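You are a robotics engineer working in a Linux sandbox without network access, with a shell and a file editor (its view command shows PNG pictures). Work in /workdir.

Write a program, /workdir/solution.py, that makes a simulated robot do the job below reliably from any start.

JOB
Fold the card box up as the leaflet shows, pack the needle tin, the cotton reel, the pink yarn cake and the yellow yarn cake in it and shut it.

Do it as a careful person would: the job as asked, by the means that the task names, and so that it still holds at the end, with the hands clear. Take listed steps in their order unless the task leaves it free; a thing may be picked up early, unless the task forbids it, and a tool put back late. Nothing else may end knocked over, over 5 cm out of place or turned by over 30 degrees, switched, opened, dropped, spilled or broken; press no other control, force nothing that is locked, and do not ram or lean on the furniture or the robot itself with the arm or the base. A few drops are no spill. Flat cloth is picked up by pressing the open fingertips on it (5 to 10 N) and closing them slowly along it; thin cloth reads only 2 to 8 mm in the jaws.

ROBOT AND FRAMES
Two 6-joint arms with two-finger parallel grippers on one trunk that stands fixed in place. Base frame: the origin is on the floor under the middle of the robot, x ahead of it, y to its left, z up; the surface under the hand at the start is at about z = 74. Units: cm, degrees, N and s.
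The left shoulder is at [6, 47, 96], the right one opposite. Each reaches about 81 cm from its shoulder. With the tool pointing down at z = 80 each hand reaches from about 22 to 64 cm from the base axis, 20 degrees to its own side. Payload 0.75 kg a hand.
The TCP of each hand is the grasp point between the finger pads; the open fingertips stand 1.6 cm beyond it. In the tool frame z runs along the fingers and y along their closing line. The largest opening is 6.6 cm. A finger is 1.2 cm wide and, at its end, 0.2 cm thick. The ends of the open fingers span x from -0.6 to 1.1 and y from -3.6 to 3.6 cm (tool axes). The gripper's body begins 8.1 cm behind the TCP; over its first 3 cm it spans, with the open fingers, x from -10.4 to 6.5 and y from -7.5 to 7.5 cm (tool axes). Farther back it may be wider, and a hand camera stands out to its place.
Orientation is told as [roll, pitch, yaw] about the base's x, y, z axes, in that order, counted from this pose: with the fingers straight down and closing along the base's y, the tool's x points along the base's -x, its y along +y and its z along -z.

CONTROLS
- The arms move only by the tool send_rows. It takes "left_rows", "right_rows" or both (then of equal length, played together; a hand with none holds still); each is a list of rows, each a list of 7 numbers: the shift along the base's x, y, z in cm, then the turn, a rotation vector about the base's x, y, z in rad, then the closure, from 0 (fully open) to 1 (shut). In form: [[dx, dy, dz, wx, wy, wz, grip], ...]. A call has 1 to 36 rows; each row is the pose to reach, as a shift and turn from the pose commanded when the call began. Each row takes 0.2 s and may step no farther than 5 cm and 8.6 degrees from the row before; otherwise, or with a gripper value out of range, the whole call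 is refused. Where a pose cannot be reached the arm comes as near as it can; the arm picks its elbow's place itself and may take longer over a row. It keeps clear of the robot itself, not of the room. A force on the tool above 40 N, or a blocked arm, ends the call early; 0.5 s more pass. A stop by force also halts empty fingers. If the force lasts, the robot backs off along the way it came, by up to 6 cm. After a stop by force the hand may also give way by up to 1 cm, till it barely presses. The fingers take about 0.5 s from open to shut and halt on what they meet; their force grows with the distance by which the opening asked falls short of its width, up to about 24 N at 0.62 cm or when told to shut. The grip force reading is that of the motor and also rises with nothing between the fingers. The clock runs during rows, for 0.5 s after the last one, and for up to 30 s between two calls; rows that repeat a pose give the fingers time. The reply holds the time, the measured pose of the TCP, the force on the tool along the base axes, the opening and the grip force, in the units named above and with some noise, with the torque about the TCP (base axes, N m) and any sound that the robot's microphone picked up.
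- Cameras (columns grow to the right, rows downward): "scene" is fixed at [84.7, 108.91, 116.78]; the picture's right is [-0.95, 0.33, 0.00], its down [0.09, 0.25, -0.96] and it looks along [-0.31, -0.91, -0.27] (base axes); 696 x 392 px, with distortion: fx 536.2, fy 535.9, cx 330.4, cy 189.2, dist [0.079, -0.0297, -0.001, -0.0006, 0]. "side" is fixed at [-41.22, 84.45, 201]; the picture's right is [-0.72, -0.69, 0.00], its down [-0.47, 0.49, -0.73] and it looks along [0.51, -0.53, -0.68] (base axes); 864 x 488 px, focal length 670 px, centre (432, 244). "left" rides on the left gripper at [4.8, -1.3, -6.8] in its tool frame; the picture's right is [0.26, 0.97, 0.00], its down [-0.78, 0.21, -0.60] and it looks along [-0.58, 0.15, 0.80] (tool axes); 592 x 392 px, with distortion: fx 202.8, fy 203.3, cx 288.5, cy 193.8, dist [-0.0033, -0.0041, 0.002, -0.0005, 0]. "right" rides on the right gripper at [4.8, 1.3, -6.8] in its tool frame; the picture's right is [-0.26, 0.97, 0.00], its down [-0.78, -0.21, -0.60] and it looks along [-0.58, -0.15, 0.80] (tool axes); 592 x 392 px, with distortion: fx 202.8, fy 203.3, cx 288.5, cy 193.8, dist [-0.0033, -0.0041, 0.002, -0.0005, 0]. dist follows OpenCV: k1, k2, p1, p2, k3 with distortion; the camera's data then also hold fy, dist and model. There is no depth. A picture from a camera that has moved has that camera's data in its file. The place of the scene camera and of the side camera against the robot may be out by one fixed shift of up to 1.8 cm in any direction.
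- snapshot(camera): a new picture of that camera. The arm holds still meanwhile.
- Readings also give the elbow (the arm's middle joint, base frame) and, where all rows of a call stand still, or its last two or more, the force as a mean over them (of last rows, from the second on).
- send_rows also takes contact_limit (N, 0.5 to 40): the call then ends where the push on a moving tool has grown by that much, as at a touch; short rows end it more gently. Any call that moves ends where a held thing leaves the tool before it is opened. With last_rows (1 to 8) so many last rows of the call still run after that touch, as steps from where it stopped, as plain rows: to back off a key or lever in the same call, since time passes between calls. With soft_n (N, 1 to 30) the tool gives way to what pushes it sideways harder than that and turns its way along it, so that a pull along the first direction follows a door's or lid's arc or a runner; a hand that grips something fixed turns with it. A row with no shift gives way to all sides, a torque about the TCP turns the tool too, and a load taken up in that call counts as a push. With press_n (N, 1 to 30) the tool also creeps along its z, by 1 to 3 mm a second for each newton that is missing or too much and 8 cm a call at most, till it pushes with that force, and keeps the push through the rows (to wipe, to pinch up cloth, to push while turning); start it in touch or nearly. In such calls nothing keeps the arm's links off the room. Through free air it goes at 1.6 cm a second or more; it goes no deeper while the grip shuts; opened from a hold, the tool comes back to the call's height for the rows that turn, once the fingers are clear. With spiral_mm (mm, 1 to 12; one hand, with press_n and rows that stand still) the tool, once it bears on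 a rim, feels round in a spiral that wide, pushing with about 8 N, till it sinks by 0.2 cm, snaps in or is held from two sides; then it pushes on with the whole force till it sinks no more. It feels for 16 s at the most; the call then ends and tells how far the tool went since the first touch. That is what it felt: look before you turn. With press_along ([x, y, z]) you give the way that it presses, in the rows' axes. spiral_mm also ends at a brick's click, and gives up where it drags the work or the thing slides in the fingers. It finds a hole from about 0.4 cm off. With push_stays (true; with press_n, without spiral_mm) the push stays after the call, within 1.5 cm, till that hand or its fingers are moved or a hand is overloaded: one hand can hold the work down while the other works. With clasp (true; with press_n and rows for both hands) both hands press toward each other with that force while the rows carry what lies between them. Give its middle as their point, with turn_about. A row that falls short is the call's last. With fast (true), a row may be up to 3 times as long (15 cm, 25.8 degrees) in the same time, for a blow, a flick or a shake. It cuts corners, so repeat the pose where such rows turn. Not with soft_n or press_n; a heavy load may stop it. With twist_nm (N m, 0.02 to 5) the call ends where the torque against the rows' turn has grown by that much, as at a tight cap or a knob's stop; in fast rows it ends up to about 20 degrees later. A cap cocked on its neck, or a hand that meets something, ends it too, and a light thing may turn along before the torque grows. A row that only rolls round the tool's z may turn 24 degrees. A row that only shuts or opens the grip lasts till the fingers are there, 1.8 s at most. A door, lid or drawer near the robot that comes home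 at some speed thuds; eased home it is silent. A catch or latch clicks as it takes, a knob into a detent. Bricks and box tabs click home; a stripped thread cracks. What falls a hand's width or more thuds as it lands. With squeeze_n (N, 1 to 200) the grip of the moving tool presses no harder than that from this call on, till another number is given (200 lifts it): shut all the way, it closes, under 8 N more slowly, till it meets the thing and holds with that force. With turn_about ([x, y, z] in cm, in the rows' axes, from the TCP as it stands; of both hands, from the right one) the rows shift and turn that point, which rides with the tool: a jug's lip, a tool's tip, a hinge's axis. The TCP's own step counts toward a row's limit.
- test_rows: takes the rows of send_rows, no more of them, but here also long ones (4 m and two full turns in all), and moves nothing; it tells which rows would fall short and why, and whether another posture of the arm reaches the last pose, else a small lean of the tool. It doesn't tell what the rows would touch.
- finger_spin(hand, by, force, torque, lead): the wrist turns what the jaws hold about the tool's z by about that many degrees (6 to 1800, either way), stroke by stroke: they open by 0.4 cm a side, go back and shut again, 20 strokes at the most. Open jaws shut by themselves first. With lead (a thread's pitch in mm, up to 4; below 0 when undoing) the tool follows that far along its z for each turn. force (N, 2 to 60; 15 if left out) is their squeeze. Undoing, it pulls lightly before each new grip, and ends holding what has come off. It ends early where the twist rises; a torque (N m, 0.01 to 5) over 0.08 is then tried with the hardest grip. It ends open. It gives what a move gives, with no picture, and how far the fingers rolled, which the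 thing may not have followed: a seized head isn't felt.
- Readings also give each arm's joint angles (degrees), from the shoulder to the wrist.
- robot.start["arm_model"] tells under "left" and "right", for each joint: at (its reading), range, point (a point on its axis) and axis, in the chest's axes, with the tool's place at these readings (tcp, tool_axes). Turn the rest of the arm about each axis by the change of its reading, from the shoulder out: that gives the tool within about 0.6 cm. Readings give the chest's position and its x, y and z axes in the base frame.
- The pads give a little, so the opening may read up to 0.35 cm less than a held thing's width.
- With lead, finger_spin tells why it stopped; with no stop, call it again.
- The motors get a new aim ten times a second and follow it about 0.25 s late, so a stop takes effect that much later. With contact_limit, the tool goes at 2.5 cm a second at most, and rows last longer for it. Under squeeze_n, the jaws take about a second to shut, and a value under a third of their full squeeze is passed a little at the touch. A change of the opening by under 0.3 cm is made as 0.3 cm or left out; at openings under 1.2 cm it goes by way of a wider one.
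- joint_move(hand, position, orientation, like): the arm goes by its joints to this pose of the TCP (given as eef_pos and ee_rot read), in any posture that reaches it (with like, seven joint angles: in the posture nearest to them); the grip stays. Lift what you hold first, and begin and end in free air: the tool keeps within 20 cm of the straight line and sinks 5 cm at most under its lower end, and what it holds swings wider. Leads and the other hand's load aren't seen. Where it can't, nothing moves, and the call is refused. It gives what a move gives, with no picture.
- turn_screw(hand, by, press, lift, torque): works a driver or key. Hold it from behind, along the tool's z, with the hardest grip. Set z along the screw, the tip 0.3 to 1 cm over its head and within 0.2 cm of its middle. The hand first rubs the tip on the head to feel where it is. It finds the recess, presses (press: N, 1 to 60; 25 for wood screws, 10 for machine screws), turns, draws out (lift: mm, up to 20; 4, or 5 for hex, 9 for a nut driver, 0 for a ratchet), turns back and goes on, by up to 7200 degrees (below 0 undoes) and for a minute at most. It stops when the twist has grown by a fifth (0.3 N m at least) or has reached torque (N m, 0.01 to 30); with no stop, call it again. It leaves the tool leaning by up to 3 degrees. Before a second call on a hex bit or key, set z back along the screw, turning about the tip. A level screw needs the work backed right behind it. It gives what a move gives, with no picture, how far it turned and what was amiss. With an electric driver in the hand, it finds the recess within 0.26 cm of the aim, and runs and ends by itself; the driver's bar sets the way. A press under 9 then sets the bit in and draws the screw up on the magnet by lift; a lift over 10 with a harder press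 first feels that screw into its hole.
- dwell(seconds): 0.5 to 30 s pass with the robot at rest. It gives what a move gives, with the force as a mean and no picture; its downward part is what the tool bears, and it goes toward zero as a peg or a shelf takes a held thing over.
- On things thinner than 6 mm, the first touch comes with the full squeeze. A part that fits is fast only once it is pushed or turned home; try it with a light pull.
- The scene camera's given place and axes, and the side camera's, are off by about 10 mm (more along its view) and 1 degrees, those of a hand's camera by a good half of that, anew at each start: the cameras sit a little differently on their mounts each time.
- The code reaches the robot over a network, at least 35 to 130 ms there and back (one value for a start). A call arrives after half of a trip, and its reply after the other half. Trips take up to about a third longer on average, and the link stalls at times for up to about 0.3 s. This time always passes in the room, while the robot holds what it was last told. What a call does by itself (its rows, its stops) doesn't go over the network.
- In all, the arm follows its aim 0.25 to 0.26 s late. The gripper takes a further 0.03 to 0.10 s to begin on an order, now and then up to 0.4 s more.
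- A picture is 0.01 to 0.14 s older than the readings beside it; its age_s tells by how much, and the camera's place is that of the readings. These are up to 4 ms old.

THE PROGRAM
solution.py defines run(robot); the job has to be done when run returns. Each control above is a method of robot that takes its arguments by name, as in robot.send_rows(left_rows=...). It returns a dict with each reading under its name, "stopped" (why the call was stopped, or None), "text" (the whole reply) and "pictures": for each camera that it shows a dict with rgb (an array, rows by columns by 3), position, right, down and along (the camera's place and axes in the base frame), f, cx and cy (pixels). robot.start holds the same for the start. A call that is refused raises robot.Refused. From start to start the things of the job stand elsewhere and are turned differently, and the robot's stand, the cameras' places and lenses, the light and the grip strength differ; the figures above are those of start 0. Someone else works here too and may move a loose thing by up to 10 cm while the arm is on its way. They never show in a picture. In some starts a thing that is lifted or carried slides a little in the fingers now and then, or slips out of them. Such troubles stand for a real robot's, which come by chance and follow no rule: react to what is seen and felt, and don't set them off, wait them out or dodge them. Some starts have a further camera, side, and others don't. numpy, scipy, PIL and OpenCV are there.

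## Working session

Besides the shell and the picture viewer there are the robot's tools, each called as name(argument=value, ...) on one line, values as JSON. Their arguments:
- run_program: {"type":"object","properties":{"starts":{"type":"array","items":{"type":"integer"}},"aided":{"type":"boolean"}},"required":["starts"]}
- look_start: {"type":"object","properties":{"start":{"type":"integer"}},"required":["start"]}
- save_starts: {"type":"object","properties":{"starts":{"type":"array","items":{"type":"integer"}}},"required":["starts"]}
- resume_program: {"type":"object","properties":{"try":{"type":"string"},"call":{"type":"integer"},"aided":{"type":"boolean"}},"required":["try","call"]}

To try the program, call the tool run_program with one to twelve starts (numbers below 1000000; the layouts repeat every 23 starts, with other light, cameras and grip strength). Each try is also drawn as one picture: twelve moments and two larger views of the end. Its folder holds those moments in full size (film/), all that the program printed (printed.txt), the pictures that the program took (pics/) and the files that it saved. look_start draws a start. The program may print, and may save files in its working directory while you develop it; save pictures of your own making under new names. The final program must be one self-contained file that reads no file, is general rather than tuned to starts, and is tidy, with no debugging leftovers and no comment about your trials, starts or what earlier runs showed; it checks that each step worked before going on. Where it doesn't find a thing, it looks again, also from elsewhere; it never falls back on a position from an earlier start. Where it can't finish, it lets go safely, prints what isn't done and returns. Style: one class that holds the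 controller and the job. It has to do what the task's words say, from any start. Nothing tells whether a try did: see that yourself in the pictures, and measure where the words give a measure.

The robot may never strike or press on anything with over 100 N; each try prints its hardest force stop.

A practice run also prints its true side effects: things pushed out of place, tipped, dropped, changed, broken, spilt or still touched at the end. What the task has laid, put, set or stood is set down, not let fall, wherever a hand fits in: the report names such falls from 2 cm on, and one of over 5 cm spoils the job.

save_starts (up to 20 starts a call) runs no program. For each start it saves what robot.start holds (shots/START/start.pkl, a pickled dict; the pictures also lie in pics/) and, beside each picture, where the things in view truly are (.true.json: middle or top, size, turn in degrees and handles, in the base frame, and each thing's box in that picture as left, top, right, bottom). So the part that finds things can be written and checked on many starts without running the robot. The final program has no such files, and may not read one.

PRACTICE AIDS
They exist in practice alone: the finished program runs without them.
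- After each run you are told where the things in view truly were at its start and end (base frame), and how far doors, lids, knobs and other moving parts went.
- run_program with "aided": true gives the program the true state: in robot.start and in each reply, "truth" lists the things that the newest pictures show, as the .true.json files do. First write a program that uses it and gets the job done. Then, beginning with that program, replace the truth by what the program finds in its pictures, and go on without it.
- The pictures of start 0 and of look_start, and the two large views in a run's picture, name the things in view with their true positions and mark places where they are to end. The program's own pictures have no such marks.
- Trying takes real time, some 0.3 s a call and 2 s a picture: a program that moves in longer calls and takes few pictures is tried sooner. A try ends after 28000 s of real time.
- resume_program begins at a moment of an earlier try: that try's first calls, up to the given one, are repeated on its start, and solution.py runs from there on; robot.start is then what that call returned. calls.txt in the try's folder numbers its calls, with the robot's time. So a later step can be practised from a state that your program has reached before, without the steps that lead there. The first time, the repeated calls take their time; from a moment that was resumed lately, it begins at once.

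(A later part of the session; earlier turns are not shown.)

```bash
cd /workdir && sed -n '/STEP 7/,/DONE 7/p' runs/082_start5/log.txt | sed -e 's/ [LR]\[[- 0-9.]* [67]\.[0-9 ] *0\.[0-9]\] d\[[^]]*\] F\[[^]]*\] o0.0//' | grep -v travel | cut -c1-170 | tail -n +9; grep -c . runs/082_start5/calls.txt
```

```text
[216 433s] roll_over:1102<act:1118  R[ 0.1 -7.3  2.7] d[ 0.1 -0.2  0.1] F[-4. -6.  8.] o3.28 inner wall=38.9   
[217 435s] roll_over:1102<act:1118  R[ 0.1 -7.5  2.4] d[0.1 0.  0.1] F[-1.  1.  1.] o2.79 inner wall=51.9 front ear-1=90.3  STOP stopped in row 2 (right hand): the held t
[218 436s] roll_over:1102<act:1118  R[ 0.1 -7.6  2.3] d[ 0.1 -0.1 -0. ] F[-4. -5.  4.] o2.58 inner wall=54.9   
[219 437s] roll_over:1102<act:1118  R[ 0.1 -7.8  2.2] d[0.1 0.1 0.2] F[6. 7. 4.] o2.04 wall top=96.1 inner wall=64.0   
[220 439s] roll_over:1104<act:1118  R[-0.1 -7.5  0.9] d[-0.1 -0.1  0. ] F[-6. -8.  6.] o2.81 inner wall=61.5   
[221 441s] roll_over:1105<act:1118  R[-0.1 -8.4  1. ] d[-0.1 -0.1  0.1] F[6. 8. 0.] o0.83 front wall=90.0 wall top=70.4 inner wall=109.7 side-1=88.4   
[222 442s] roll_over:1106<act:1118  R[-0.1 -8.4  1. ] d[-0.1 -0.1  0.1] F[ 1.  4. -3.] o0.9    
[223 444s] roll_over:1107<act:1118  R[-0.  -8.4  0.4] d[-0. -0.  0.] F[ 0.  3. 13.] o0.91 wall top=81.4 inner wall=99.0 heard: click, click  
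[224 446s] roll_over:1108<act:1118  R[-0.1 -8.5  0.4] d[-0.1 -0.2 -0.1] F[4. 7. 1.] o1.13    
[225 447s] roll_over:1109<act:1118  R[ 0.1 -8.7  6.7] d[ 0.1 -0.4 -0.3] F[ 0.  0. -5.] o3.04 inner wall=97.8   
[226 449s] act:1122<until:747  R[ 0.  -8.4  5.7] d[ 0.  -0.3 -0.2] F[-4. -5.  4.] o0.0    
[227 451s] act:1123<until:747  R[ 0.1 -8.3  5.7] d[ 0.1 -0.3  0. ] F[-1. -2. 20.] o0.0    
[228 452s] act:1124<until:747  R[-0.  -8.3  8.8] d[-0.  -0.2 -0.2] F[ 1.  1. -6.] o0.0 wall top=82.5 inner wall=96.6   
[231 457s] LOOK ok=False share 0.52 n=104 sig [0.03 0.05 0.12] box [38.04 -3.19 73.7 ] err [ 0.14 -0.09] yaw -0.1 err -0.1 front wall 25±10.0/89.5
[231 457s] LOOK ok=False share 0.50 n=105 sig [0.03 0.05 0.12] box [38.  -3.  73.7] err [0.1 0.1] yaw -0.1 err -0.1 front wall 30±10.0/89.5
[233 458s] LOOK ok=True share 0.75 n=104 sig [0.03 0.05 0.13] box [38.04 -3.44 73.7 ] err [ 0.14 -0.34] yaw -0.5 err -0.5 front wall 75±0.8/89.5
[235 466s] roll_over:1094<act:1118  R[ -0.3 -10.6   8.3] d[-0.3  0.5  0.2] F[-7. -6.  2.] o4.82    
[236 468s] roll_over:1097<act:1118  R[-0.2 -7.1  5.5] d[-0.2 -0.  -0.1] F[-5. -5.  4.] o4.82    
[237 470s] roll_over:1102<act:1118  R[-0.2 -6.8  4.2] d[-0.2 -0.2 -0.2] F[1. 1. 4.] o4.82    
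[238 471s] roll_over:1102<act:1118  R[-0.3 -7.2  3.3] d[-0.3 -0.5 -0.4] F[-6. -6.  3.] o4.51    
[239 472s] roll_over:1102<act:1118  R[-0.2 -7.4  2.8] d[-0.2 -0.5 -0.4] F[-7. -6.  4.] o3.99    
[240 473s] roll_over:1102<act:1118  R[-0.2 -7.4  2.4] d[-0.2 -0.3 -0.3] F[-7. -7.  3.] o3.39    
[241 474s] roll_over:1102<act:1118  R[-0.1 -7.6  2.1] d[-0.1 -0.2 -0.2] F[-7. -7.  3.] o2.62    
[242 475s] roll_over:1102<act:1118  R[-0.1 -8.   1.8] d[-0.1 -0.2 -0.2] F[ 5.  5. -2.] o1.86    
[243 476s] roll_over:1104<act:1118  R[-0.2 -7.4  0.8] d[-0.2 -0.  -0.1] F[-6. -8.  3.] o2.86    
[244 478s] roll_over:1105<act:1118  R[-0.1 -8.2  0.6] d[-0.1  0.2 -0.3] F[ 9. 12. -2.] o0.83    
[245 479s] roll_over:1106<act:1118  R[-0.1 -8.2  0.6] d[-0.1  0.1 -0.3] F[ 6.  8. -2.] o0.9    
[246 481s] roll_over:1107<act:1118  R[-0.  -8.2  0.5] d[-0.   0.1  0.1] F[-1.  1. 10.] o0.9    
[247 483s] roll_over:1108<act:1118  R[-0.1 -8.4  0.4] d[-0.1 -0.  -0.1] F[ 1.  2. -4.] o1.12    
[248 484s] roll_over:1109<act:1118  R[ 0.1 -8.4  7. ] d[ 0.1 -0.   0. ] F[-0.  1. -5.] o3.01    
[249 486s] act:1122<until:747  R[-0.  -8.1  6. ] d[-0.   0.   0.1] F[1. 1. 3.] o0.0    
[250 488s] act:1123<until:747  R[ 0.  -8.1  5.7] d[ 0.  -0.1  0. ] F[ 3.  3. 18.] o0.0 wall top=83.6 inner wall=95.6   
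[251 489s] act:1124<until:747  R[-0. -8.  9.] d[-0.  0. -0.] F[ 1. -0. -6.] o0.0    
[253 493s] LOOK ok=True share 0.77 n=113 sig [0.03 0.06 0.13] box [38.08 -3.43 73.7 ] err [ 0.18 -0.23] yaw -0.7 err -0.7 front wall 74±0.8/89.5
[255 500s] roll_over:1094<act:1118  R[ -0.4 -10.6   8.3] d[-0.4  0.6  0.2] F[-7. -5.  2.] o4.8    
[256 503s] roll_over:1097<act:1118  R[-0.2 -7.1  5.5] d[-0.2 -0.  -0.1] F[-6. -5.  3.] o4.8    
[257 504s] roll_over:1102<act:1118  R[-0.2 -6.8  4.2] d[-0.2 -0.1 -0.2] F[0. 1. 4.] o4.8    
[258 506s] roll_over:1102<act:1118  R[-0.3 -7.2  3.4] d[-0.3 -0.5 -0.4] F[-6. -6.  3.] o4.49    
[259 507s] roll_over:1102<act:1118  R[-0.2 -7.3  2.8] d[-0.2 -0.5 -0.3] F[-7. -7.  3.] o3.91    
[260 508s] roll_over:1102<act:1118  R[-0.1 -7.4  2.5] d[-0.1 -0.3 -0.2] F[-4. -5.  2.] o3.3    
[261 509s] roll_over:1102<act:1118  R[-0.  -7.7  2.1] d[-0.  -0.2 -0.2] F[-5. -7.  3.] o2.6    
[262 510s] roll_over:1102<act:1118  R[-0.  -8.1  1.8] d[-0.  -0.2 -0.2] F[ 4.  5. -2.] o1.81    
[263 511s] roll_over:1104<act:1118  R[-0.2 -7.4  0.9] d[-0.2  0.  -0. ] F[-7. -7.  2.] o2.9    
[264 514s] roll_over:1105<act:1118  R[ 0.1 -8.2  0.8] d[ 0.1  0.1 -0.1] F[ 5.  7. -2.] o0.83    
[265 515s] roll_over:1106<act:1118  R[ 0.1 -8.3  0.7] d[ 0.1  0.1 -0.2] F[ 5.  7. -0.] o0.9    
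[266 516s] roll_over:1107<act:1118  R[ 0.1 -8.3  0.5] d[0.1 0.1 0.1] F[ 2.  4. 11.] o0.91    
[267 518s] roll_over:1108<act:1118  R[-0.2 -8.3  0.5] d[-0.2 -0.   0. ] F[-3. -1. -2.] o1.18    
[268 520s] roll_over:1109<act:1118  R[ 0.  -8.4  7. ] d[ 0. -0.  0.] F[-1.  1. -6.] o2.98    
[269 521s] act:1122<until:747  R[-0.1 -8.1  5.9] d[-0.1 -0.  -0. ] F[1. 1. 4.] o0.0    
[270 523s] act:1123<until:747  R[ 0.  -8.2  5.7] d[ 0.  -0.1  0. ] F[ 2.  2. 17.] o0.0    
[271 525s] act:1124<until:747  R[-0.1 -8.1  9.1] d[-0.1 -0.   0.1] F[ 1. -0. -6.] o0.0    
[273 528s] LOOK ok=True share 0.80 n=116 sig [0.03 0.05 0.13] box [38.16 -3.57 73.7 ] err [ 0.26 -0.37] yaw -0.8 err -0.8 front wall 92±1.2/89.5
[276 533s] DONE 7 lock the front wall box [38.16 -3.57 73.7 ] err [ 0.96 -1.77] yaw -0.8 err -0.8 front wall=89.5 wall top=84.5 inner wall=94.7 side+1=89.3 front ear+1=89
276
```

```bash
cd /workdir && ls && wc -l prog/*.py && cat prog/a_head.py
```

```text
__pycache__
ba.py
build.sh
cal.pkl
cal.py
cal2.py
clear.py
clr.py
col.py
colstat.py
crops.py
db.py
db2.py
db3.py
dev.py
dry.py
ed.py
edge.py
fing.py
fit.py
geo.py
hm.py
hs.py
hs2.py
kp.py
lay.py
lg.sh
main.py
mk.sh
mkdev.sh
mont.py
outline.pkl
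pics
prog
rect.py
runs
shots
solution.py
src
start0
summ.py
t_dbg.py
t_start.py
tips.py
tops.py
v
vw.py
x1.py
  155 prog/a_head.py
  232 prog/b_motion.py
  350 prog/c_vision.py
  693 prog/d_job.py
 1430 total
"""Fold a card box along its creases, pack four things into it and shut it.

Units are cm, degrees and N.  Moves are given for the fingertips in the box frame: its origin lies
on the table under the middle of the box's floor, y runs toward the lid and x away from the robot.
The hand on the lid's side is the back hand, the other one the front hand.  Where the lid lies to
the right, the frame is a mirror image and the hands swap their parts.
"""
import re
from collections import namedtuple
from functools import partial
from types import SimpleNamespace

import cv2
import numpy as np
from scipy.ndimage import map_coordinates
from scipy.spatial.transform import Rotation

# The arms.
HANDS = {'left': 1, 'right': -1}
SHOULDER = {'left': np.array([6.0, 47.0, 96.0]), 'right': np.array([6.0, -47.0, 96.0])}
ELBOW_OFFSET, LINK, WRIST_TO_TCP = 5.95, 30.0, 19.98
WRIST_REACH = 58.3
JOINT_LOW = np.array([-174, -103, 3, -174, -104, -172.5])
JOINT_HIGH = np.array([174, 69, 177, 174, 125, 172.5])
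JOINT_STIFFNESS = np.array([50, 330, 300, 12, 42, 12.0])  # N m / rad
JOINT_FRICTION = np.array([0.25, 0.23, 0.24, 0.1, 0.11, 0.22])  # lag that it causes, unloaded
GEAR_FRICTION = np.array([0.3, 0.42, 0.35, 0.2, 0.2, 0.2])  # further lag, as a part of the load's
OFFSET_SPREAD = np.array([1.2, 0.7, 0.8, 2.0, 1.5, 2.5])  # how wrong a joint's reading may be
MOUNT_SPREAD = np.array([0.4, 0.4, 0.4, 0.8, 0.8, 0.8])  # the same for a hand camera's mount
TOOL_DOWN = np.diag([-1.0, 1.0, -1.0])
FINGERTIP = np.array([0.36, 0.0, 1.63])
OPEN = 6.6

# The work place, in the base frame with y counted toward the lid.
TABLE_HEIGHT = 74.0
BOX_X = 37.7
FOLDING_Y, LID_Y, PACKING_Y = -2.3, -12.0, 0.0
WORK_AREA = np.array([[20.0, -30.0], [55.5, 36.0]])
# Places to look from, for the left hand: fingertip, then the arguments of lean().
SURVEY = [((47, 40, 20), (0, 0, 180)), ((38, 24, 18), (0, 0, 90)), ((42, 8, 14), (0, 0, 135)),
          ((33, 2, 20), (0, 0, 200)), ((38, -2, 14), (90, 35, 180)), ((40, 10, 16), (90, 25, 260)),
          ((34, 26, 22), (0, 0, 180)), ((30, 42, 20), (0, 0, 180))]
SEARCH = [((36, 34, 22), (0, 0, 180)), ((50, 32, 20), (0, 0, 165)), ((50, 48, 20), (0, 0, 180)),
          ((30, 48, 20), (0, 0, 180)), ((28, 24, 20), (0, 0, 180)), ((40, 12, 22), (0, 0, 180))]

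# The things, in the order of packing.  Colours are log(red / green) and log(green / blue) against
# the table's; a slot is a place in the box, with y counted toward the hand that packs it.
Thing = namedtuple('Thing', 'length width height grip redness yellowness slot')
THINGS = {'needle tin': Thing(7.0, 3.0, 1.8, 3.0, (-2, -0.15), (-0.3, 0.2), (-2.5, 3.5)),
          'cotton reel': Thing(4.0, 4.0, 2.3, 3.7, (0.05, 0.3), (0.17, 0.47), (4.3, 3.0)),
          'pink yarn cake': Thing(4.8, 4.8, 2.4, 4.7, (0.42, 2), (-0.6, 0.1), (-3.2, 2.7)),
          'yellow yarn cake': Thing(4.8, 4.8, 2.4, 4.7, (0.05, 0.4), (0.42, 2), (3.2, 2.7))}

# A fingertip place, a tool orientation, an opening and a force to exert; None keeps what is set.
Way = namedtuple('Way', 'tip tool opening push', defaults=(None,) * 4)
NO_PUSH = np.zeros(3)
INSIDE, OUTSIDE = 1, -1


def vec(*values):
    return np.array(values, float)


def unit(v):
    return v / np.maximum(np.linalg.norm(v, axis=-1, keepdims=True), 1e-9)


def sind(angle):
    return np.sin(np.radians(angle))


def cosd(angle):
    return np.cos(np.radians(angle))


def heading(v):
    return np.degrees(np.arctan2(v[1], v[0]))


def wrapped(angle):
    return (angle + 180) % 360 - 180


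def rot(x=0.0, y=0.0, z=0.0):
    """The rotation matrix of a rotation vector."""
    return cv2.Rodrigues(np.radians(vec(x, y, z)))[0]


def turn_between(first, second):
    return Rotation.from_matrix(second @ first.T).as_rotvec(degrees=True)


def lean(toward, tilt, camera):
    """The tool pointing down, its body tilted toward one heading, its camera toward another."""
    return rot(-tilt * sind(toward), tilt * cosd(toward)) @ rot(z=camera - 180) @ TOOL_DOWN


def robust_step(misfit, x, spread, scale, weight=1.0):
    """One step toward the x that keeps misfit(x) small, outliers aside, and x within its spread."""
    error = misfit(x)
    slope = np.column_stack([(misfit(x + e) - error) * 1e3 for e in np.eye(len(x)) * 1e-3])
    step = np.zeros(len(x))
    for _ in range(8):
        weighted = slope.T * (weight / (scale ** 2 + (error + slope @ step) ** 2))
        covariance = np.linalg.inv(weighted @ slope + np.diag(spread ** -2.0))
        step = -covariance @ (weighted @ error + x / spread ** 2)
    return x + step, np.sqrt(np.diag(covariance))


def panel(parent, crease, outward, corners):
    """A panel of the flat blank, with points along its rim and the rim's direction at each."""
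    corners = np.array(corners, float)
    if cv2.contourArea(corners.astype(np.float32), oriented=True) < 0:
        corners = corners[::-1]
    rim, along = [], []
    for start, end in zip(corners, np.roll(corners, -1, axis=0)):
        count = int(np.linalg.norm(end - start) / 0.6) + 1
        rim += [[*(start + (end - start) * (i + 0.5) / count), 0] for i in range(count)]
        along += [[*unit(end - start), 0]] * count
    return SimpleNamespace(parent=parent, crease=vec(*crease, 0), rim=np.array(rim),
                           along=np.array(along), axis=np.cross(vec(*outward, 0), vec(0, 0, 1)))


def blank():
    """The panels of the blank, parents first.  Paired ones carry the sign of their x."""
    def across(parent, crease, *half):
        outward = (0, np.sign(half[-1][1] - crease))
        return panel(parent, (0, crease), outward, [*half, *[(-x, y) for x, y in half[::-1]]])

    panels = {
        'floor': across(None, -8.66, (8.15, -8.66), (8.15, 8.66)),
        'front wall': across('floor', -8.66, (8.15, -8.66), (8.15, -13.98)),
        'wall top': across('front wall', -13.98, (7.75, -13.98), (7.75, -14.64)),
        'inner wall': across('wall top', -14.64, (7.75, -14.64), (7.75, -19.78), (5.9, -19.78),
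                             (5.9, -20.09), (2.9, -20.09), (2.9, -19.78)),
        'back wall': across('floor', 8.66, (8.15, 8.66), (8.15, 13.94)),
        'lid': across('back wall', 13.94, (7.85, 13.94), (7.85, 30.25)),
        'flap': across('lid', 30.25, (7.27, 30.25), (6.07, 34.83))}
    for s in (1, -1):
        panels['side', s] = panel('floor', (s * 8.15, 0), (s, 0), vec(s, 1) * [
            (8.15, -8.31), (13.47, -8.31), (13.47, 8.31), (8.15, 8.31)])
        for end, k in (('front ear', -1), ('back ear', 1)):
            panels[end, s] = panel(('side', s), (0, k * 8.31), (0, k), vec(s, k) * [
                (8.5, 8.31), (13.28, 8.31), (13.28, 12.34), (12.28, 14.35), (8.5, 14.35)])
        panels['wing', s] = panel('lid', (s * 7.7, 0), (s, 0), vec(s, 1) * [
            (7.7, 14.3), (9.28, 15.1), (10.89, 17.0), (12.22, 19.52), (12.22, 27.91), (7.7, 29.7)])
    return panels


PANELS = blank()
HALF_CARD = 0.14
TRAY_GRIP = vec(0, -8.33, 2.5)
LID_PANELS = ('lid', 'flap', ('wing', 1), ('wing', -1))
```

```bash
cd /workdir && cat prog/b_motion.py
```

```text
class BoxPacker:
    """The controller of both arms and the job that it does."""

    def __init__(self, robot):
        self.robot = robot
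        self.readings = robot.start
        self.sounds = ''
        self.offsets = {hand: np.zeros(6) for hand in HANDS}
        self.mounts = {hand: np.zeros(6) for hand in HANDS}
        self.goal, self.slack, self.sent, self.push = {}, {}, {}, {}
        self.opening = {hand: OPEN for hand in HANDS}
        self.adrift = set()
        self.start_from_readings()
        self.origin, self.axes, self.mirror = vec(0, 0, TABLE_HEIGHT), np.eye(3), 1
        self.front, self.back = 'right', 'left'
        self.table_edge = 15.0
        self.angles = {name: 0.0 for name in PANELS}
        self.places = {}
        self.surveyed = []
        self.carrying = False

    # The arm's geometry and give.

    @staticmethod
    def arm(hand, joints):
        """The TCP, the tool's axes and each joint's axis and place, in the base frame."""
        s = -HANDS[hand]
        root = rot(z=s * joints[0])
        upper = root @ rot(y=joints[1])
        fore = upper @ rot(y=joints[2])
        rolled = fore @ rot(z=s * joints[3])
        tool = rolled @ rot(y=joints[4]) @ rot(z=s * joints[5])
        shoulder = SHOULDER[hand]
        elbow = shoulder + upper @ vec(ELBOW_OFFSET, 0, LINK)
        wrist = elbow + LINK * fore[:, 2]
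        axes = np.array([s * root[:, 2], root[:, 1], root[:, 1], s * fore[:, 2], rolled[:, 1],
                         s * tool[:, 2]])
        places = np.array([shoulder, shoulder, elbow, wrist, wrist, wrist])
        return wrist + WRIST_TO_TCP * tool[:, 2], tool, axes, places

    def joints_for(self, hand, tip, tool):
        """The joint readings for a pose in the box frame; the tool leans in where it's too far."""
        tip = self.origin + self.axes @ tip - SHOULDER[hand]
        tool = self.axes @ tool * vec(1, self.mirror, 1)
        for _ in range(100):
            wrist = tip - tool @ (FINGERTIP + vec(0, 0, WRIST_TO_TCP))
            if np.linalg.norm(wrist) < WRIST_REACH:
                break
            tool = rot(*0.3 * unit(np.cross(tip, wrist))) @ tool
        else:
            raise RuntimeError('a place is out of reach')
        upper, kink = np.hypot(ELBOW_OFFSET, LINK), heading((LINK, ELBOW_OFFSET))
        bend = np.degrees(np.arccos((wrist @ wrist - upper ** 2 - LINK ** 2) / (2 * upper * LINK)))
        pitch = (heading((wrist[2], np.hypot(*wrist[:2])))
                 - heading((upper + LINK * cosd(bend), LINK * sind(bend))))
        rest = (rot(z=heading(wrist)) @ rot(y=pitch + bend)).T @ tool
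        s = -HANDS[hand]
        joints = vec(s * heading(wrist), pitch - kink, bend + kink, s * heading(rest[:, 2]),
                     np.degrees(np.arccos(rest[2, 2])), s * heading((-rest[2, 0], rest[2, 1])))
        return np.clip(joints - self.offsets[hand], JOINT_LOW, JOINT_HIGH)

    def deflection(self, hand, joints, push):
        """How far the soft joints must be told ahead to bear the arm's weight and exert a push."""
        tcp, tool, axes, places = self.arm(hand, joints)
        upper, fore = (places[2] - places[1]) / LINK, (places[3] - places[2]) / LINK
        x, z, none = tool[:, 0], tool[:, 2], np.zeros(3)
        levers = np.array([none, 0.99 * upper + 0.58 * fore + 0.31 * z, 0.68 * fore + 0.12 * z,
                           0.53 * z, 0.14 * z + 0.1 * x, none])
        weight = (np.cross(levers, vec(0, 0, 1)) * axes).sum(1)
        torque = (np.cross(tcp + tool @ FINGERTIP - places, push) * axes).sum(1) / 100
        return weight + np.degrees(torque / JOINT_STIFFNESS)

    def joints(self, hand):
        return np.delete(self.readings[hand + '_joint angles'], 2)

    def box_pose(self, hand, joints):
        tcp, tool = self.arm(hand, joints + self.offsets[hand])[:2]
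        return ((tcp + tool @ FINGERTIP - self.origin) @ self.axes,
                self.axes.T @ tool * vec(1, self.mirror, 1))

    def tip(self, hand):
        """Where the point between the fingertips is."""
        return self.box_pose(hand, self.joints(hand))[0]

    def aim(self, hand):
        """What the hand was last told."""
        return Way(*self.box_pose(hand, self.goal[hand]), self.opening[hand], self.push[hand])

    def gap(self, hand):
        return self.readings[hand + '_opening']

    def in_box_frame(self, place):
        return (vec(place[0], place[1], self.origin[2]) - self.origin) @ self.axes

    # Moving.

    def note(self, reply):
        self.readings = reply
        self.sounds += ' '.join(re.findall('heard: .*', reply['text']))

    def start_from_readings(self):
        """Guess the commanded poses where they are unknown: at the start and after a stop."""
        for hand in HANDS:
            joints = self.joints(hand)
            self.goal[hand], self.slack[hand], self.push[hand] = joints, np.zeros(6), NO_PUSH
            self.sent[hand] = self.arm(hand, joints + self.deflection(hand, joints, NO_PUSH))[:2]
        self.adrift = set(HANDS)

    def anchor(self, hand):
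        """In free air, make a guessed command certain by giving it as an absolute pose."""
        if hand in self.adrift:
            tcp, tool = self.sent[hand]
            angles = Rotation.from_matrix(tool @ TOOL_DOWN).as_euler('xyz', degrees=True)
            self.note(self.robot.joint_move(hand=hand, position=tcp.tolist(),
                                            orientation=angles.tolist(),
                                            like=self.readings[hand + '_joint angles']))
            self.adrift.remove(hand)

    def move(self, ways, step=2.5, turn=7.0, hold=0, **options):
        """Take hands through lists of ways together, at so many cm and degrees a row."""
        last = {hand: self.aim(hand) for hand in ways}
        targets = {hand: [] for hand in ways}
        for leg in zip(*ways.values()):
            spans, count = {}, 1
            for hand, way in zip(ways, leg):
                start = last[hand]
                end = Way(*[old if new is None else new for old, new in zip(start, way)])
                first, final = (self.joints_for(hand, w.tip, w.tool) for w in (start, end))
                count = max(count, np.linalg.norm(end.tip - start.tip) / step,
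                            np.linalg.norm(turn_between(start.tool, end.tool)) / turn,
                            np.abs(final - first).max() / 9,
                            np.linalg.norm(end.push - start.push) / 5)
                spans[hand], last[hand] = (start, end, first, final), end
            for part in np.linspace(0, 1, int(np.ceil(count - 1e-3)) + 1)[1:]:
                for hand, (start, end, first, final) in spans.items():
                    tip, _, opening, push = (a + part * (b - a) for a, b in zip(start, end))
                    tool = self.box_pose(hand, first + part * (final - first))[1]
                    targets[hand].append((self.joints_for(hand, tip, tool), opening, push))
        self.play({hand: self.commands(hand, row + row[-1:] * hold)
                   for hand, row in targets.items()}, options)

    def commands(self, hand, targets):
        """The poses to command so that weight, push and friction leave the arm at its targets."""
        poses = []
        for joints, opening, push in targets:
            self.slack[hand] = np.clip(self.slack[hand] + 10 * (joints - self.goal[hand]), -1, 1)
            self.goal[hand], self.opening[hand], self.push[hand] = joints, opening, push
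            load = self.deflection(hand, joints, self.axes @ push)
            lag = self.slack[hand] * (JOINT_FRICTION + GEAR_FRICTION * np.abs(load))
            closure = float(np.clip(1 - opening / OPEN, 0, 1))
            poses.append((*self.arm(hand, joints + load + lag)[:2], closure))
        return poses

    def play(self, poses, options):
        """Send commanded poses as rows, halving the steps that are too long for one."""
        poses = [dict(zip(poses, row)) for row in zip(*poses.values())]
        while poses:
            before, count = self.sent, 0
            while count < min(len(poses), 36):
                row = poses[count]
                turns = {hand: turn_between(before[hand][1], row[hand][1]) for hand in row}
                if any(np.linalg.norm(row[hand][0] - before[hand][0]) > 4.9
                       or np.linalg.norm(turns[hand]) > 8.5 for hand in row):
                    poses.insert(count, {hand: ((before[hand][0] + row[hand][0]) / 2,
                                                rot(*turns[hand] / 2) @ before[hand][1],
                                                row[hand][2]) for hand in row})
                else:
                    before, count = row, count + 1
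            rows = {hand + '_rows': [self.as_row(hand, *row[hand]) for row in poses[:count]]
                    for hand in before}
            self.note(self.robot.send_rows(**rows, **options))
            self.sent = {**self.sent, **{hand: pose[:2] for hand, pose in before.items()}}
            text = self.readings['text']
            if 'left the tool' in text and not self.carrying:
                count = int(re.search(r'stopped in row (\d+)', text).group(1)) - 1
                kept = dict(self.goal), dict(self.slack), dict(self.push)
                self.start_from_readings()
                self.goal, self.slack, self.push = kept
            elif self.readings['stopped'] or 'out of reach' in text:
                self.start_from_readings()
                raise RuntimeError('a move was stopped')
            poses = poses[count:]

    def as_row(self, hand, tcp, tool, closure):
        turn = np.radians(turn_between(self.sent[hand][1], tool))
        return [*(tcp - self.sent[hand][0]).tolist(), *turn.tolist(), closure]

    def go(self, hand, *ways, **options):
        self.move({hand: ways}, **options)

    def wait(self, seconds):
        self.note(self.robot.dwell(seconds=seconds))

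    def clear_height(self):
        """A height at which the fingertips pass over the box and the things."""
        return max(9.0, max(part.rim[:, 2].max() for part in self.shape(self.angles).values()) + 3)

    def travel(self, hand, way, hold=0):
        """Go up, over and down to a way."""
        start = self.aim(hand).tip
        height = self.clear_height()
        if start[2] < height - 0.5:
            self.go(hand, Way(vec(*start[:2], height), push=NO_PUSH))
        self.anchor(hand)
        above = vec(*way.tip[:2], max(height, way.tip[2]))
        self.go(hand, way._replace(tip=above), way, step=3.5, hold=hold)

    def stand_by(self, hand, y=None):
        """Take a hand out of the other one's way."""
        home = 1 if hand == self.back else -1
        way = Way(vec(0, y or 4 + 26 * home, 19), lean(0, 0, 90 * home), OPEN)
        now = self.aim(hand)
        if np.linalg.norm(now.tip - way.tip) > 1.5 or (now.tool * way.tool).sum() < 2.97:
            self.travel(hand, way)

    def press(self, hand, x, y, tool, opening, force):
        """Hold the card down on the table."""
        self.travel(hand, Way(vec(x, y, 8), tool, opening))
        self.go(hand, Way(vec(x, y, 1.5)), Way(vec(x, y, 0.5)), Way(push=vec(0, 0, -force)), step=2)

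    def back_off(self):
        """Stop pushing, let go and take both hands up."""
        self.carrying = False
        for hand in HANDS:
            try:
                opening = min(self.gap(hand) + 1.5, OPEN)
                self.go(hand, Way(opening=opening, push=NO_PUSH), hold=3, squeeze_n=200)
                tip = self.aim(hand).tip
                self.go(hand, Way(vec(*tip[:2], max(tip[2], 18))), step=1.5)
            except (RuntimeError, self.robot.Refused):
                continue
```

```bash
cd /workdir && cat prog/c_vision.py
```

```text
    # Pictures.

    def snapshot(self, hand):
        return self.read_picture(hand, self.robot.snapshot(camera=hand)['pictures'][hand])

    def read_picture(self, hand, picture):
        """A picture with its camera, its colours against the table's and what each pixel shows."""
        rgb = picture['rgb'].astype(np.float32)
        view = SimpleNamespace(hand=hand, joints=self.joints(hand), dist=vec(*picture['dist']),
                               focal=vec(picture['f'], picture['fy']),
                               centre=vec(picture['cx'], picture['cy']),
                               sharp=cv2.GaussianBlur(rgb, (0, 0), 0.6))
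        self.place_camera(view, self.offsets[hand], self.mounts[hand])
        logs = np.log(cv2.GaussianBlur(rgb, (0, 0), 1.0) + 4)
        on_table = self.rectified(view, logs, np.arange(30, 57), np.arange(-55, 56)).reshape(-1, 3)
        on_table = on_table[on_table[:, 2] > 0]
        if len(on_table) < 100:
            on_table = logs.reshape(-1, 3)
        bright = on_table[on_table[:, 2] > np.percentile(on_table[:, 2], 97) - 0.25]
        logs -= np.median(bright, axis=0)
        view.redness, view.yellowness = logs[..., 0] - logs[..., 1], logs[..., 1] - logs[..., 2]
        view.light = logs.mean(axis=2)
        warmth = view.redness + view.yellowness
        card = ((warmth > 0.22) & (view.light > -1.2) & (view.redness < view.yellowness + 0.12)
                & (view.redness > 0.03) & (view.yellowness < 0.42))
        table = (warmth < 0.18) & (view.light > -0.6) & (np.abs(view.redness) < 0.15)
        view.kinds = (card * INSIDE + table * OUTSIDE).astype(np.float32)
        edge = [(self.table_edge, y, self.origin[2]) for y in range(-70, 71, 2)]
        far = [(90, y, self.origin[2]) for y in range(70, -71, -2)]
        view.kinds *= self.filled(view, [np.array(edge + far)])
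        return view

    @staticmethod
    def mount(hand, error):
        """The hand camera's place and axes in the tool frame."""
        k = HANDS[hand]
        along = unit(vec(-0.577, 0.153 * k, 0.802))
        right = unit(np.cross(vec(-0.776, 0.205 * k, -0.597), along))
        axes = np.column_stack([right, np.cross(along, right), along])
        return vec(4.76, -1.27 * k, -6.75) + error[:3], rot(*error[3:]) @ axes

    def place_camera(self, view, offsets, mount_error):
        tcp, tool = self.arm(view.hand, view.joints + offsets)[:2]
        place, axes = self.mount(view.hand, mount_error)
        view.place, view.axes = tcp + tool @ place, tool @ axes

    @staticmethod
    def lens(view, points):
        """The pixels of points in the camera's own frame."""
        flat = points[..., :2] / np.maximum(points[..., 2:], 1e-2)
        x, y = flat[..., 0], flat[..., 1]
        r = np.minimum(x * x + y * y, 4.0)
        k1, k2, p1, p2, k3 = view.dist
        gain = 1 + r * (k1 + r * (k2 + r * k3)) + 2 * np.clip(p1 * y + p2 * x, -0.1, 0.1)
        return (flat * gain[..., None] + r[..., None] * vec(p2, p1)) * view.focal + view.centre

    def pixels(self, view, points):
        return self.lens(view, (points - view.place) @ view.axes)

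    def rectified(self, view, image, xs, ys):
        """An image as it lies on the table, with x down the rows and y along them."""
        grid = np.stack(np.meshgrid(xs, ys, [self.origin[2]], indexing='ij'), axis=-1)[:, :, 0]
        pixels = np.clip(self.pixels(view, grid), -9, 9999).astype(np.float32)
        return cv2.remap(image, pixels, None, cv2.INTER_NEAREST)

    def filled(self, view, polygons):
        mask = np.zeros(view.light.shape, np.uint8)
        for polygon in polygons:
            pixels = np.clip(self.pixels(view, polygon), -2e4, 2e4)
            cv2.fillPoly(mask, [np.round(pixels * 16).astype(np.int32)], 1, shift=4)
        return mask

    @staticmethod
    def sampled(image, pixels, order=0):
        return map_coordinates(image, [pixels[..., 1], pixels[..., 0]], order=order)

    def find_edges(self, image, kinds, pixels, normals, reach):
        """The strongest step from a dark inside to a bright outside along each normal."""
        steps = np.arange(-reach - 3, reach + 3.1, 0.5)
        line = pixels[:, None] + steps[:, None] * normals[:, None]
        values, kind = self.sampled(image, line, 1), self.sampled(kinds, line)
        rise = values[:, 8:-4] - values[:, 4:-8]
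        usable = rise * (kind[:, :-12] == INSIDE) * (kind[:, 12:] == OUTSIDE)
        best = np.clip(usable.argmax(axis=1), 1, rise.shape[1] - 2)
        rows = np.arange(len(best))
        before, peak, after = (rise[rows, best + i] for i in (-1, 0, 1))
        fine = np.clip((before - after) / np.minimum(2 * (before - 2 * peak + after), -1e-6), -1, 1)
        return pixels + (steps[best + 6] + fine / 2)[:, None] * normals, usable[rows, best] > 15

    # The box in pictures.

    @staticmethod
    def shape(angles):
        """Each panel's rim, the rim's direction and the inner face's normal in the box frame."""
        parts = {None: SimpleNamespace(turn=np.eye(3), shift=vec(0, 0, HALF_CARD))}
        for name, flat in PANELS.items():
            parent, fold = parts[flat.parent], rot(*angles[name] * flat.axis)
            turn = parent.turn @ fold
            shift = parent.shift + parent.turn @ (flat.crease - fold @ flat.crease)
            parts[name] = SimpleNamespace(turn=turn, shift=shift, rim=flat.rim @ turn.T + shift,
                                          along=flat.along @ turn.T,
                                          face=np.tile(turn[:, 2], (len(flat.rim), 1)))
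        del parts[None]
        return parts

    def box_mask(self, view, angles, origin, axes):
        return self.filled(view, [origin + (part.rim + s * HALF_CARD * part.face) @ axes.T
                                  for part in self.shape(angles).values() for s in (1, -1)])

    def silhouette(self, view, angles, origin, axes, panels):
        """The rim points that border the box's image: which, on what face, and their normals."""
        parts = self.shape(angles)
        rim, along, face = (np.vstack([getattr(parts[name], field) for name in panels])
                            for field in ('rim', 'along', 'face'))
        outward, sight = np.cross(along, face), (view.place - origin) @ axes - rim
        depth = -HALF_CARD * np.sign((sight * outward).sum(1) * (sight * face).sum(1))[:, None]
        edge = rim + depth * face
        here, ahead, outside = (self.pixels(view, origin + (edge + shift) @ axes.T)
                                for shift in (0, 0.05 * along, 0.1 * outward + depth * face))
        normals = unit(ahead - here)[:, ::-1] * vec(1, -1)
        normals *= np.sign(((outside - here) * normals).sum(1))[:, None]
        free = 1 - self.box_mask(view, angles, origin, axes)
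        chosen = self.sampled(free, here + 2.5 * normals) * self.sampled(free, here + 6 * normals)
        chosen = np.flatnonzero(chosen)
        return chosen, depth[chosen], normals[chosen]

    def fit_box(self, view, panels, hinges=(), reach=12, floating=False):
        """Match the edges of some panels: by the box's place, some hinges and, if the camera's
        pose is in doubt, the box's height and tilt."""
        doubt = 1.0 if floating else 1e-3
        spread = np.r_[3, 3, 3 * doubt, 6 * doubt, 6 * doubt, 8, np.full(len(hinges), 10.0)]

        def state(x):
            folds = {name: self.angles[name] + more for name, more in zip(hinges, x[6:])}
            return {**self.angles, **folds}, self.origin + x[:3], rot(*x[3:6]) @ self.axes

        def points(x):
            parts = self.shape(state(x)[0])
            rim = np.vstack([parts[name].rim for name in panels])[chosen]
            return rim + depth * np.vstack([parts[name].face for name in panels])[chosen]

        def pixels(x):
            _, origin, axes = state(x)
            return self.pixels(view, origin + points(x) @ axes.T)

        def misfit(x):
            return ((pixels(x) - found) * normals).sum(1)

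        x = np.zeros(len(spread))
        for span in (span for span in (30, 20, 12, 8, 5, 3, 3) if span <= reach):
            chosen, depth, normals = self.silhouette(view, *state(x), panels)
            found, seen = self.find_edges(view.sharp[..., 2], view.kinds, pixels(x), normals, span)
            x, sigma = robust_step(misfit, x, spread, span / 5, 0.2 * seen)
        good = seen & (np.abs(misfit(x)) < 1.5)
        inner, outer = (self.sampled(view.kinds, pixels(x) + k * normals) for k in (-3, 3))
        angles, origin, axes = state(x)
        return SimpleNamespace(angles=angles, origin=origin, axes=axes, sigma=sigma, view=view,
                               share=good.sum() / max((good | (inner * outer != 0)).sum(), 20),
                               points=points(x)[good], found=found[good], normals=normals[good])

    def best_angle(self, view, hinge):
        """The fold at which the box best covers the card in the picture."""
        def score(angle):
            mask = self.box_mask(view, {**self.angles, hinge: angle}, self.origin, self.axes)
            return (view.kinds * mask).sum() - 2 * abs(angle - self.angles[hinge])
        return max([self.angles[hinge], *range(0, 111, 5)], key=score)

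    def search_box(self, views, turns, radius):
        """Move and turn the box frame to where the box's outline best fits pictures."""
        xs, ys = np.arange(-20, 110), np.arange(-85, 86)
        ground = np.clip(sum(self.rectified(view, view.kinds, xs, ys) for view in views), -1, 1)
        eye = (views[0].place - self.origin) @ self.axes
        outlines = [eye[:2] + (part.rim[:, :2] - eye[:2]) * eye[2] / (eye[2] - part.rim[:, 2:])
                    for part in self.shape(self.angles).values()]
        far = np.hypot(*np.meshgrid(xs[45:-45] - self.origin[0], ys[45:-45] - self.origin[1],
                                    indexing='ij')) > radius
        best = (-np.inf,)
        for turn in turns:
            axes = rot(z=turn) @ self.axes
            body = np.zeros((91, 91), np.uint8)
            for outline in outlines:
                corners = (outline @ axes[:2, :2].T + 45)[:, ::-1]
                cv2.fillPoly(body, [np.round(corners * 16).astype(np.int32)], 1, shift=4)
            ring = cv2.dilate(body, np.ones((7, 7))) - body
            pattern = (body / body.sum() - ring / ring.sum()).astype(np.float32)
            scores = cv2.matchTemplate(ground, pattern, cv2.TM_CCORR) - 9 * far
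            i, j = np.unravel_index(scores.argmax(), scores.shape)
            if scores[i, j] > best[0]:
                best = scores[i, j], vec(xs[i + 45], ys[j + 45], self.origin[2]), axes
        _, self.origin, self.axes = best

    def look(self, hand, x, y, hinges=(), panels=tuple(PANELS)):
        """Find the box anew from above a place on it, and how far some hinges are folded."""
        def carried(name):
            return name is not None and (name in hinges or carried(PANELS[name].parent))

        steady = [name for name in panels if not carried(name)]
        home = 1 if hand == self.back else -1
        for part, higher, camera in ((1, 0, 90), (1, 0, 90), (0, 5, 135), (0, 8, 180), (0, 4, 90)):
            tip = vec(part * x, y, max(17, self.clear_height()) + higher)
            self.travel(hand, Way(tip, lean(0, 0, camera * home), OPEN), hold=2)
            view = self.snapshot(hand)
            before = self.origin
            if self.match_box(view, steady, panels, hinges):
                if np.linalg.norm(self.origin - before) < 3:
                    return
            else:
                known = self.origin, self.axes
                self.search_box([view], range(-45, 46, 3), 14)
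                if not self.match_box(view, steady, panels, hinges):
                    self.origin, self.axes = known
        raise RuntimeError('the box is not to be seen')

    def match_box(self, view, steady, panels, hinges):
        known = self.origin, self.axes, dict(self.angles)
        if hinges and steady:
            fit = self.fit_box(view, steady)
            if fit.share > 0.7:
                self.origin, self.axes = fit.origin, fit.axes
        for hinge in hinges:
            self.angles[hinge] = self.best_angle(view, hinge)
        fit = self.fit_box(view, panels, hinges)
        if fit.share < 0.65 or fit.sigma[:2].max() > 0.3 or fit.sigma[5] > 1:
            self.origin, self.axes, self.angles = known
            return False
        self.origin, self.axes, self.angles = fit.origin, fit.axes, fit.angles
        return True

    # Calibration.

    def fit_fingers(self, view):
        """Match the open fingers' edges, which tie the camera to the fingertips."""
        points, along = [], []
        for s in (1, -1):
            for start, direction, sense, span in (
                    (vec(0.84, 3.585 * s, 1.63), vec(0.204, 0.426 * s, -1), -s, (0.3, 3, 14)),
                    (vec(0, 3.3 * s, 1.63), vec(-1, 0, 0), s, (-0.3, 0.3, 6)),
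                    (vec(-0.12, 3.3 * s, 1.63), vec(-0.36, 0.099 * s, -1), s, (0.3, 5, 20))):
                points += [start + t * direction for t in np.linspace(*span)]
                along += [sense * direction] * span[2]
        points, along = np.array(points), np.array(along)

        def pixels(error, shift=0):
            place, axes = self.mount(view.hand, error)
            return self.lens(view, (points + shift - place) @ axes)

        def misfit(error):
            return ((pixels(error) - found) * normals).sum(1)[seen]

        red = view.sharp[..., 0]
        kinds = np.where(red < 100, INSIDE, OUTSIDE)
        error = np.zeros(6)
        for reach in (30, 20, 12, 8, 5, 3, 3):
            normals = unit(pixels(error, 0.02 * along) - pixels(error))[:, ::-1] * vec(-1, 1)
            found, seen = self.find_edges(red, kinds, pixels(error), normals, reach)
            error, _ = robust_step(misfit, error, MOUNT_SPREAD, reach / 5, 0.5)
        return error, misfit

    def calibrate(self, fits, fingers):
        """Find the joints' offsets, the cameras' mounts and the blank's place from all pictures."""
        def split(x):
            return (dict(zip(HANDS, x[:12].reshape(2, 6))), dict(zip(HANDS, x[12:24].reshape(2, 6))),
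                    self.origin + x[24:27], rot(z=x[27]) @ self.axes)

        def misfit(x):
            offsets, mounts, origin, axes = split(x)
            errors = [fingers[hand](mounts[hand]) for hand in HANDS]
            for fit in fits:
                self.place_camera(fit.view, offsets[fit.view.hand], mounts[fit.view.hand])
                pixels = self.pixels(fit.view, origin + fit.points @ axes.T)
                errors.append(((pixels - fit.found) * fit.normals).sum(1))
            return np.concatenate(errors)

        weight = np.concatenate([np.full(len(fingers[hand](np.zeros(6))), 1.0) for hand in HANDS]
                                + [np.full(len(fit.points), 0.1) for fit in fits])
        spread = np.r_[OFFSET_SPREAD, OFFSET_SPREAD, MOUNT_SPREAD, MOUNT_SPREAD, 5, 5, 0.2, 10]
        x = np.r_[(*self.offsets.values(), *self.mounts.values(), np.zeros(4))]
        for scale in (8, 4, 2, 1, 1):
            x, _ = robust_step(misfit, x, spread, scale, weight)
        error = np.median(np.abs(misfit(x)))
        self.offsets, self.mounts, self.origin, self.axes = split(x)
        return error

    # The things in pictures.

    def find_thing(self, view, name, floor=0.0):
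        """The places where a thing's colour and outline fit: (x, y, turn) and the misfit."""
        thing = THINGS[name]
        found = []
        for margin in (0.0, 0.11) if name == 'cotton reel' else (0.0,):
            coloured = ((view.redness > thing.redness[0]) & (view.redness < thing.redness[1])
                        & (view.yellowness > thing.yellowness[0] + margin)
                        & (view.yellowness < thing.yellowness[1]) & (view.light > -1.7))
            mask = cv2.morphologyEx(coloured.astype(np.uint8), cv2.MORPH_OPEN, np.ones((3, 3)))
            mask = cv2.dilate(mask, cv2.getStructuringElement(cv2.MORPH_CROSS, (3, 3)))
            for contour in cv2.findContours(mask, cv2.RETR_EXTERNAL, cv2.CHAIN_APPROX_NONE)[0]:
                hull = cv2.convexHull(contour)
                inside = cv2.fillConvexPoly(np.zeros_like(mask), hull, 1) > 0
                if 60 < inside.sum() < 2e4 and coloured[inside].mean() > 0.55:
                    found += self.fit_thing(view, name, hull[:, 0].astype(float), floor)
        return sorted(found, key=lambda sighting: sighting[1])

    def fit_thing(self, view, name, hull, floor):
        """Match how far a blob and the thing's image extend in each direction."""
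        thing = THINGS[name]
        top = self.origin[2] + floor + thing.height
        camera = np.array([[view.focal[0], 0, view.centre[0]], [0, view.focal[1], view.centre[1]],
                           [0, 0, 1]])
        rays = cv2.undistortPoints(hull[:, None], camera, view.dist)[:, 0]
        rays = np.column_stack([rays, np.ones(len(rays))]) @ view.axes.T
        if rays[:, 2].max() > -0.3:
            return []
        blob = view.place[:2] + rays[:, :2] * (top - view.place[2]) / rays[:, 2:]
        compass = np.column_stack([cosd(np.arange(0, 360, 15)), sind(np.arange(0, 360, 15))])
        extent, farthest = (blob @ compass.T).max(0), hull[(blob @ compass.T).argmax(0)]
        beyond = farthest + 3 * unit(farthest - hull.mean(0))
        unhidden = ((view.light > -0.95) | (np.abs(view.redness) > 0.25)).astype(np.uint8)
        clear = self.sampled(cv2.erode(unhidden, np.ones((3, 3))), beyond) > 0
        rim = compass * thing.width / 2
        if thing.length > thing.width:
            rim = rim * 0.2 + np.sign(compass) * (vec(thing.length, thing.width) - 0.6) / 2
        shrink = (view.place[2] - top) / (view.place[2] - top + thing.height)

        def misfit(x):
            upper = start[:2] + x[:2] + rim @ rot(z=start[2] + x[2])[:2, :2].T
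            lower = view.place[:2] + (upper - view.place[:2]) * shrink
            least = (upper @ compass.T).max(0)
            most = np.maximum(least, (lower @ compass.T).max(0))
            if name != 'cotton reel':
                least = most
            return (extent + x[3] - np.clip(extent + x[3], least, most))[clear]

        if clear.sum() < (20 if name == 'cotton reel' else 14):
            return []
        centre, (length, width), turn = cv2.minAreaRect(blob.astype(np.float32))
        start = vec(*centre, turn if length > width else turn + 90)
        x = np.zeros(4)
        for scale in (1, 0.5, 0.3, 0.2):
            x, _ = robust_step(misfit, x, vec(5, 5, 30, 0.03), scale)
        place = start + x[:3]
        distance = np.linalg.norm(vec(*place[:2], top) - view.place)
        error = np.sqrt(np.mean(misfit(x) ** 2)) / (0.15 + 0.004 * distance)
        if name == 'cotton reel':
            ring = np.column_stack([place[:2] + 1.2 * compass, np.full(len(compass), top)])
            hole = np.column_stack([place[:2] + 0.3 * compass, np.full(len(compass), top)])
            wood, dark = (self.sampled(view.light, self.pixels(view, p)) for p in (ring, hole))
            error += dark.min() > wood.min() - 0.05
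        on_table = 12 < place[0] < 85 and abs(place[1]) < 68
        return [(place, error + distance / 100)] if error < 1 and on_table else []
```

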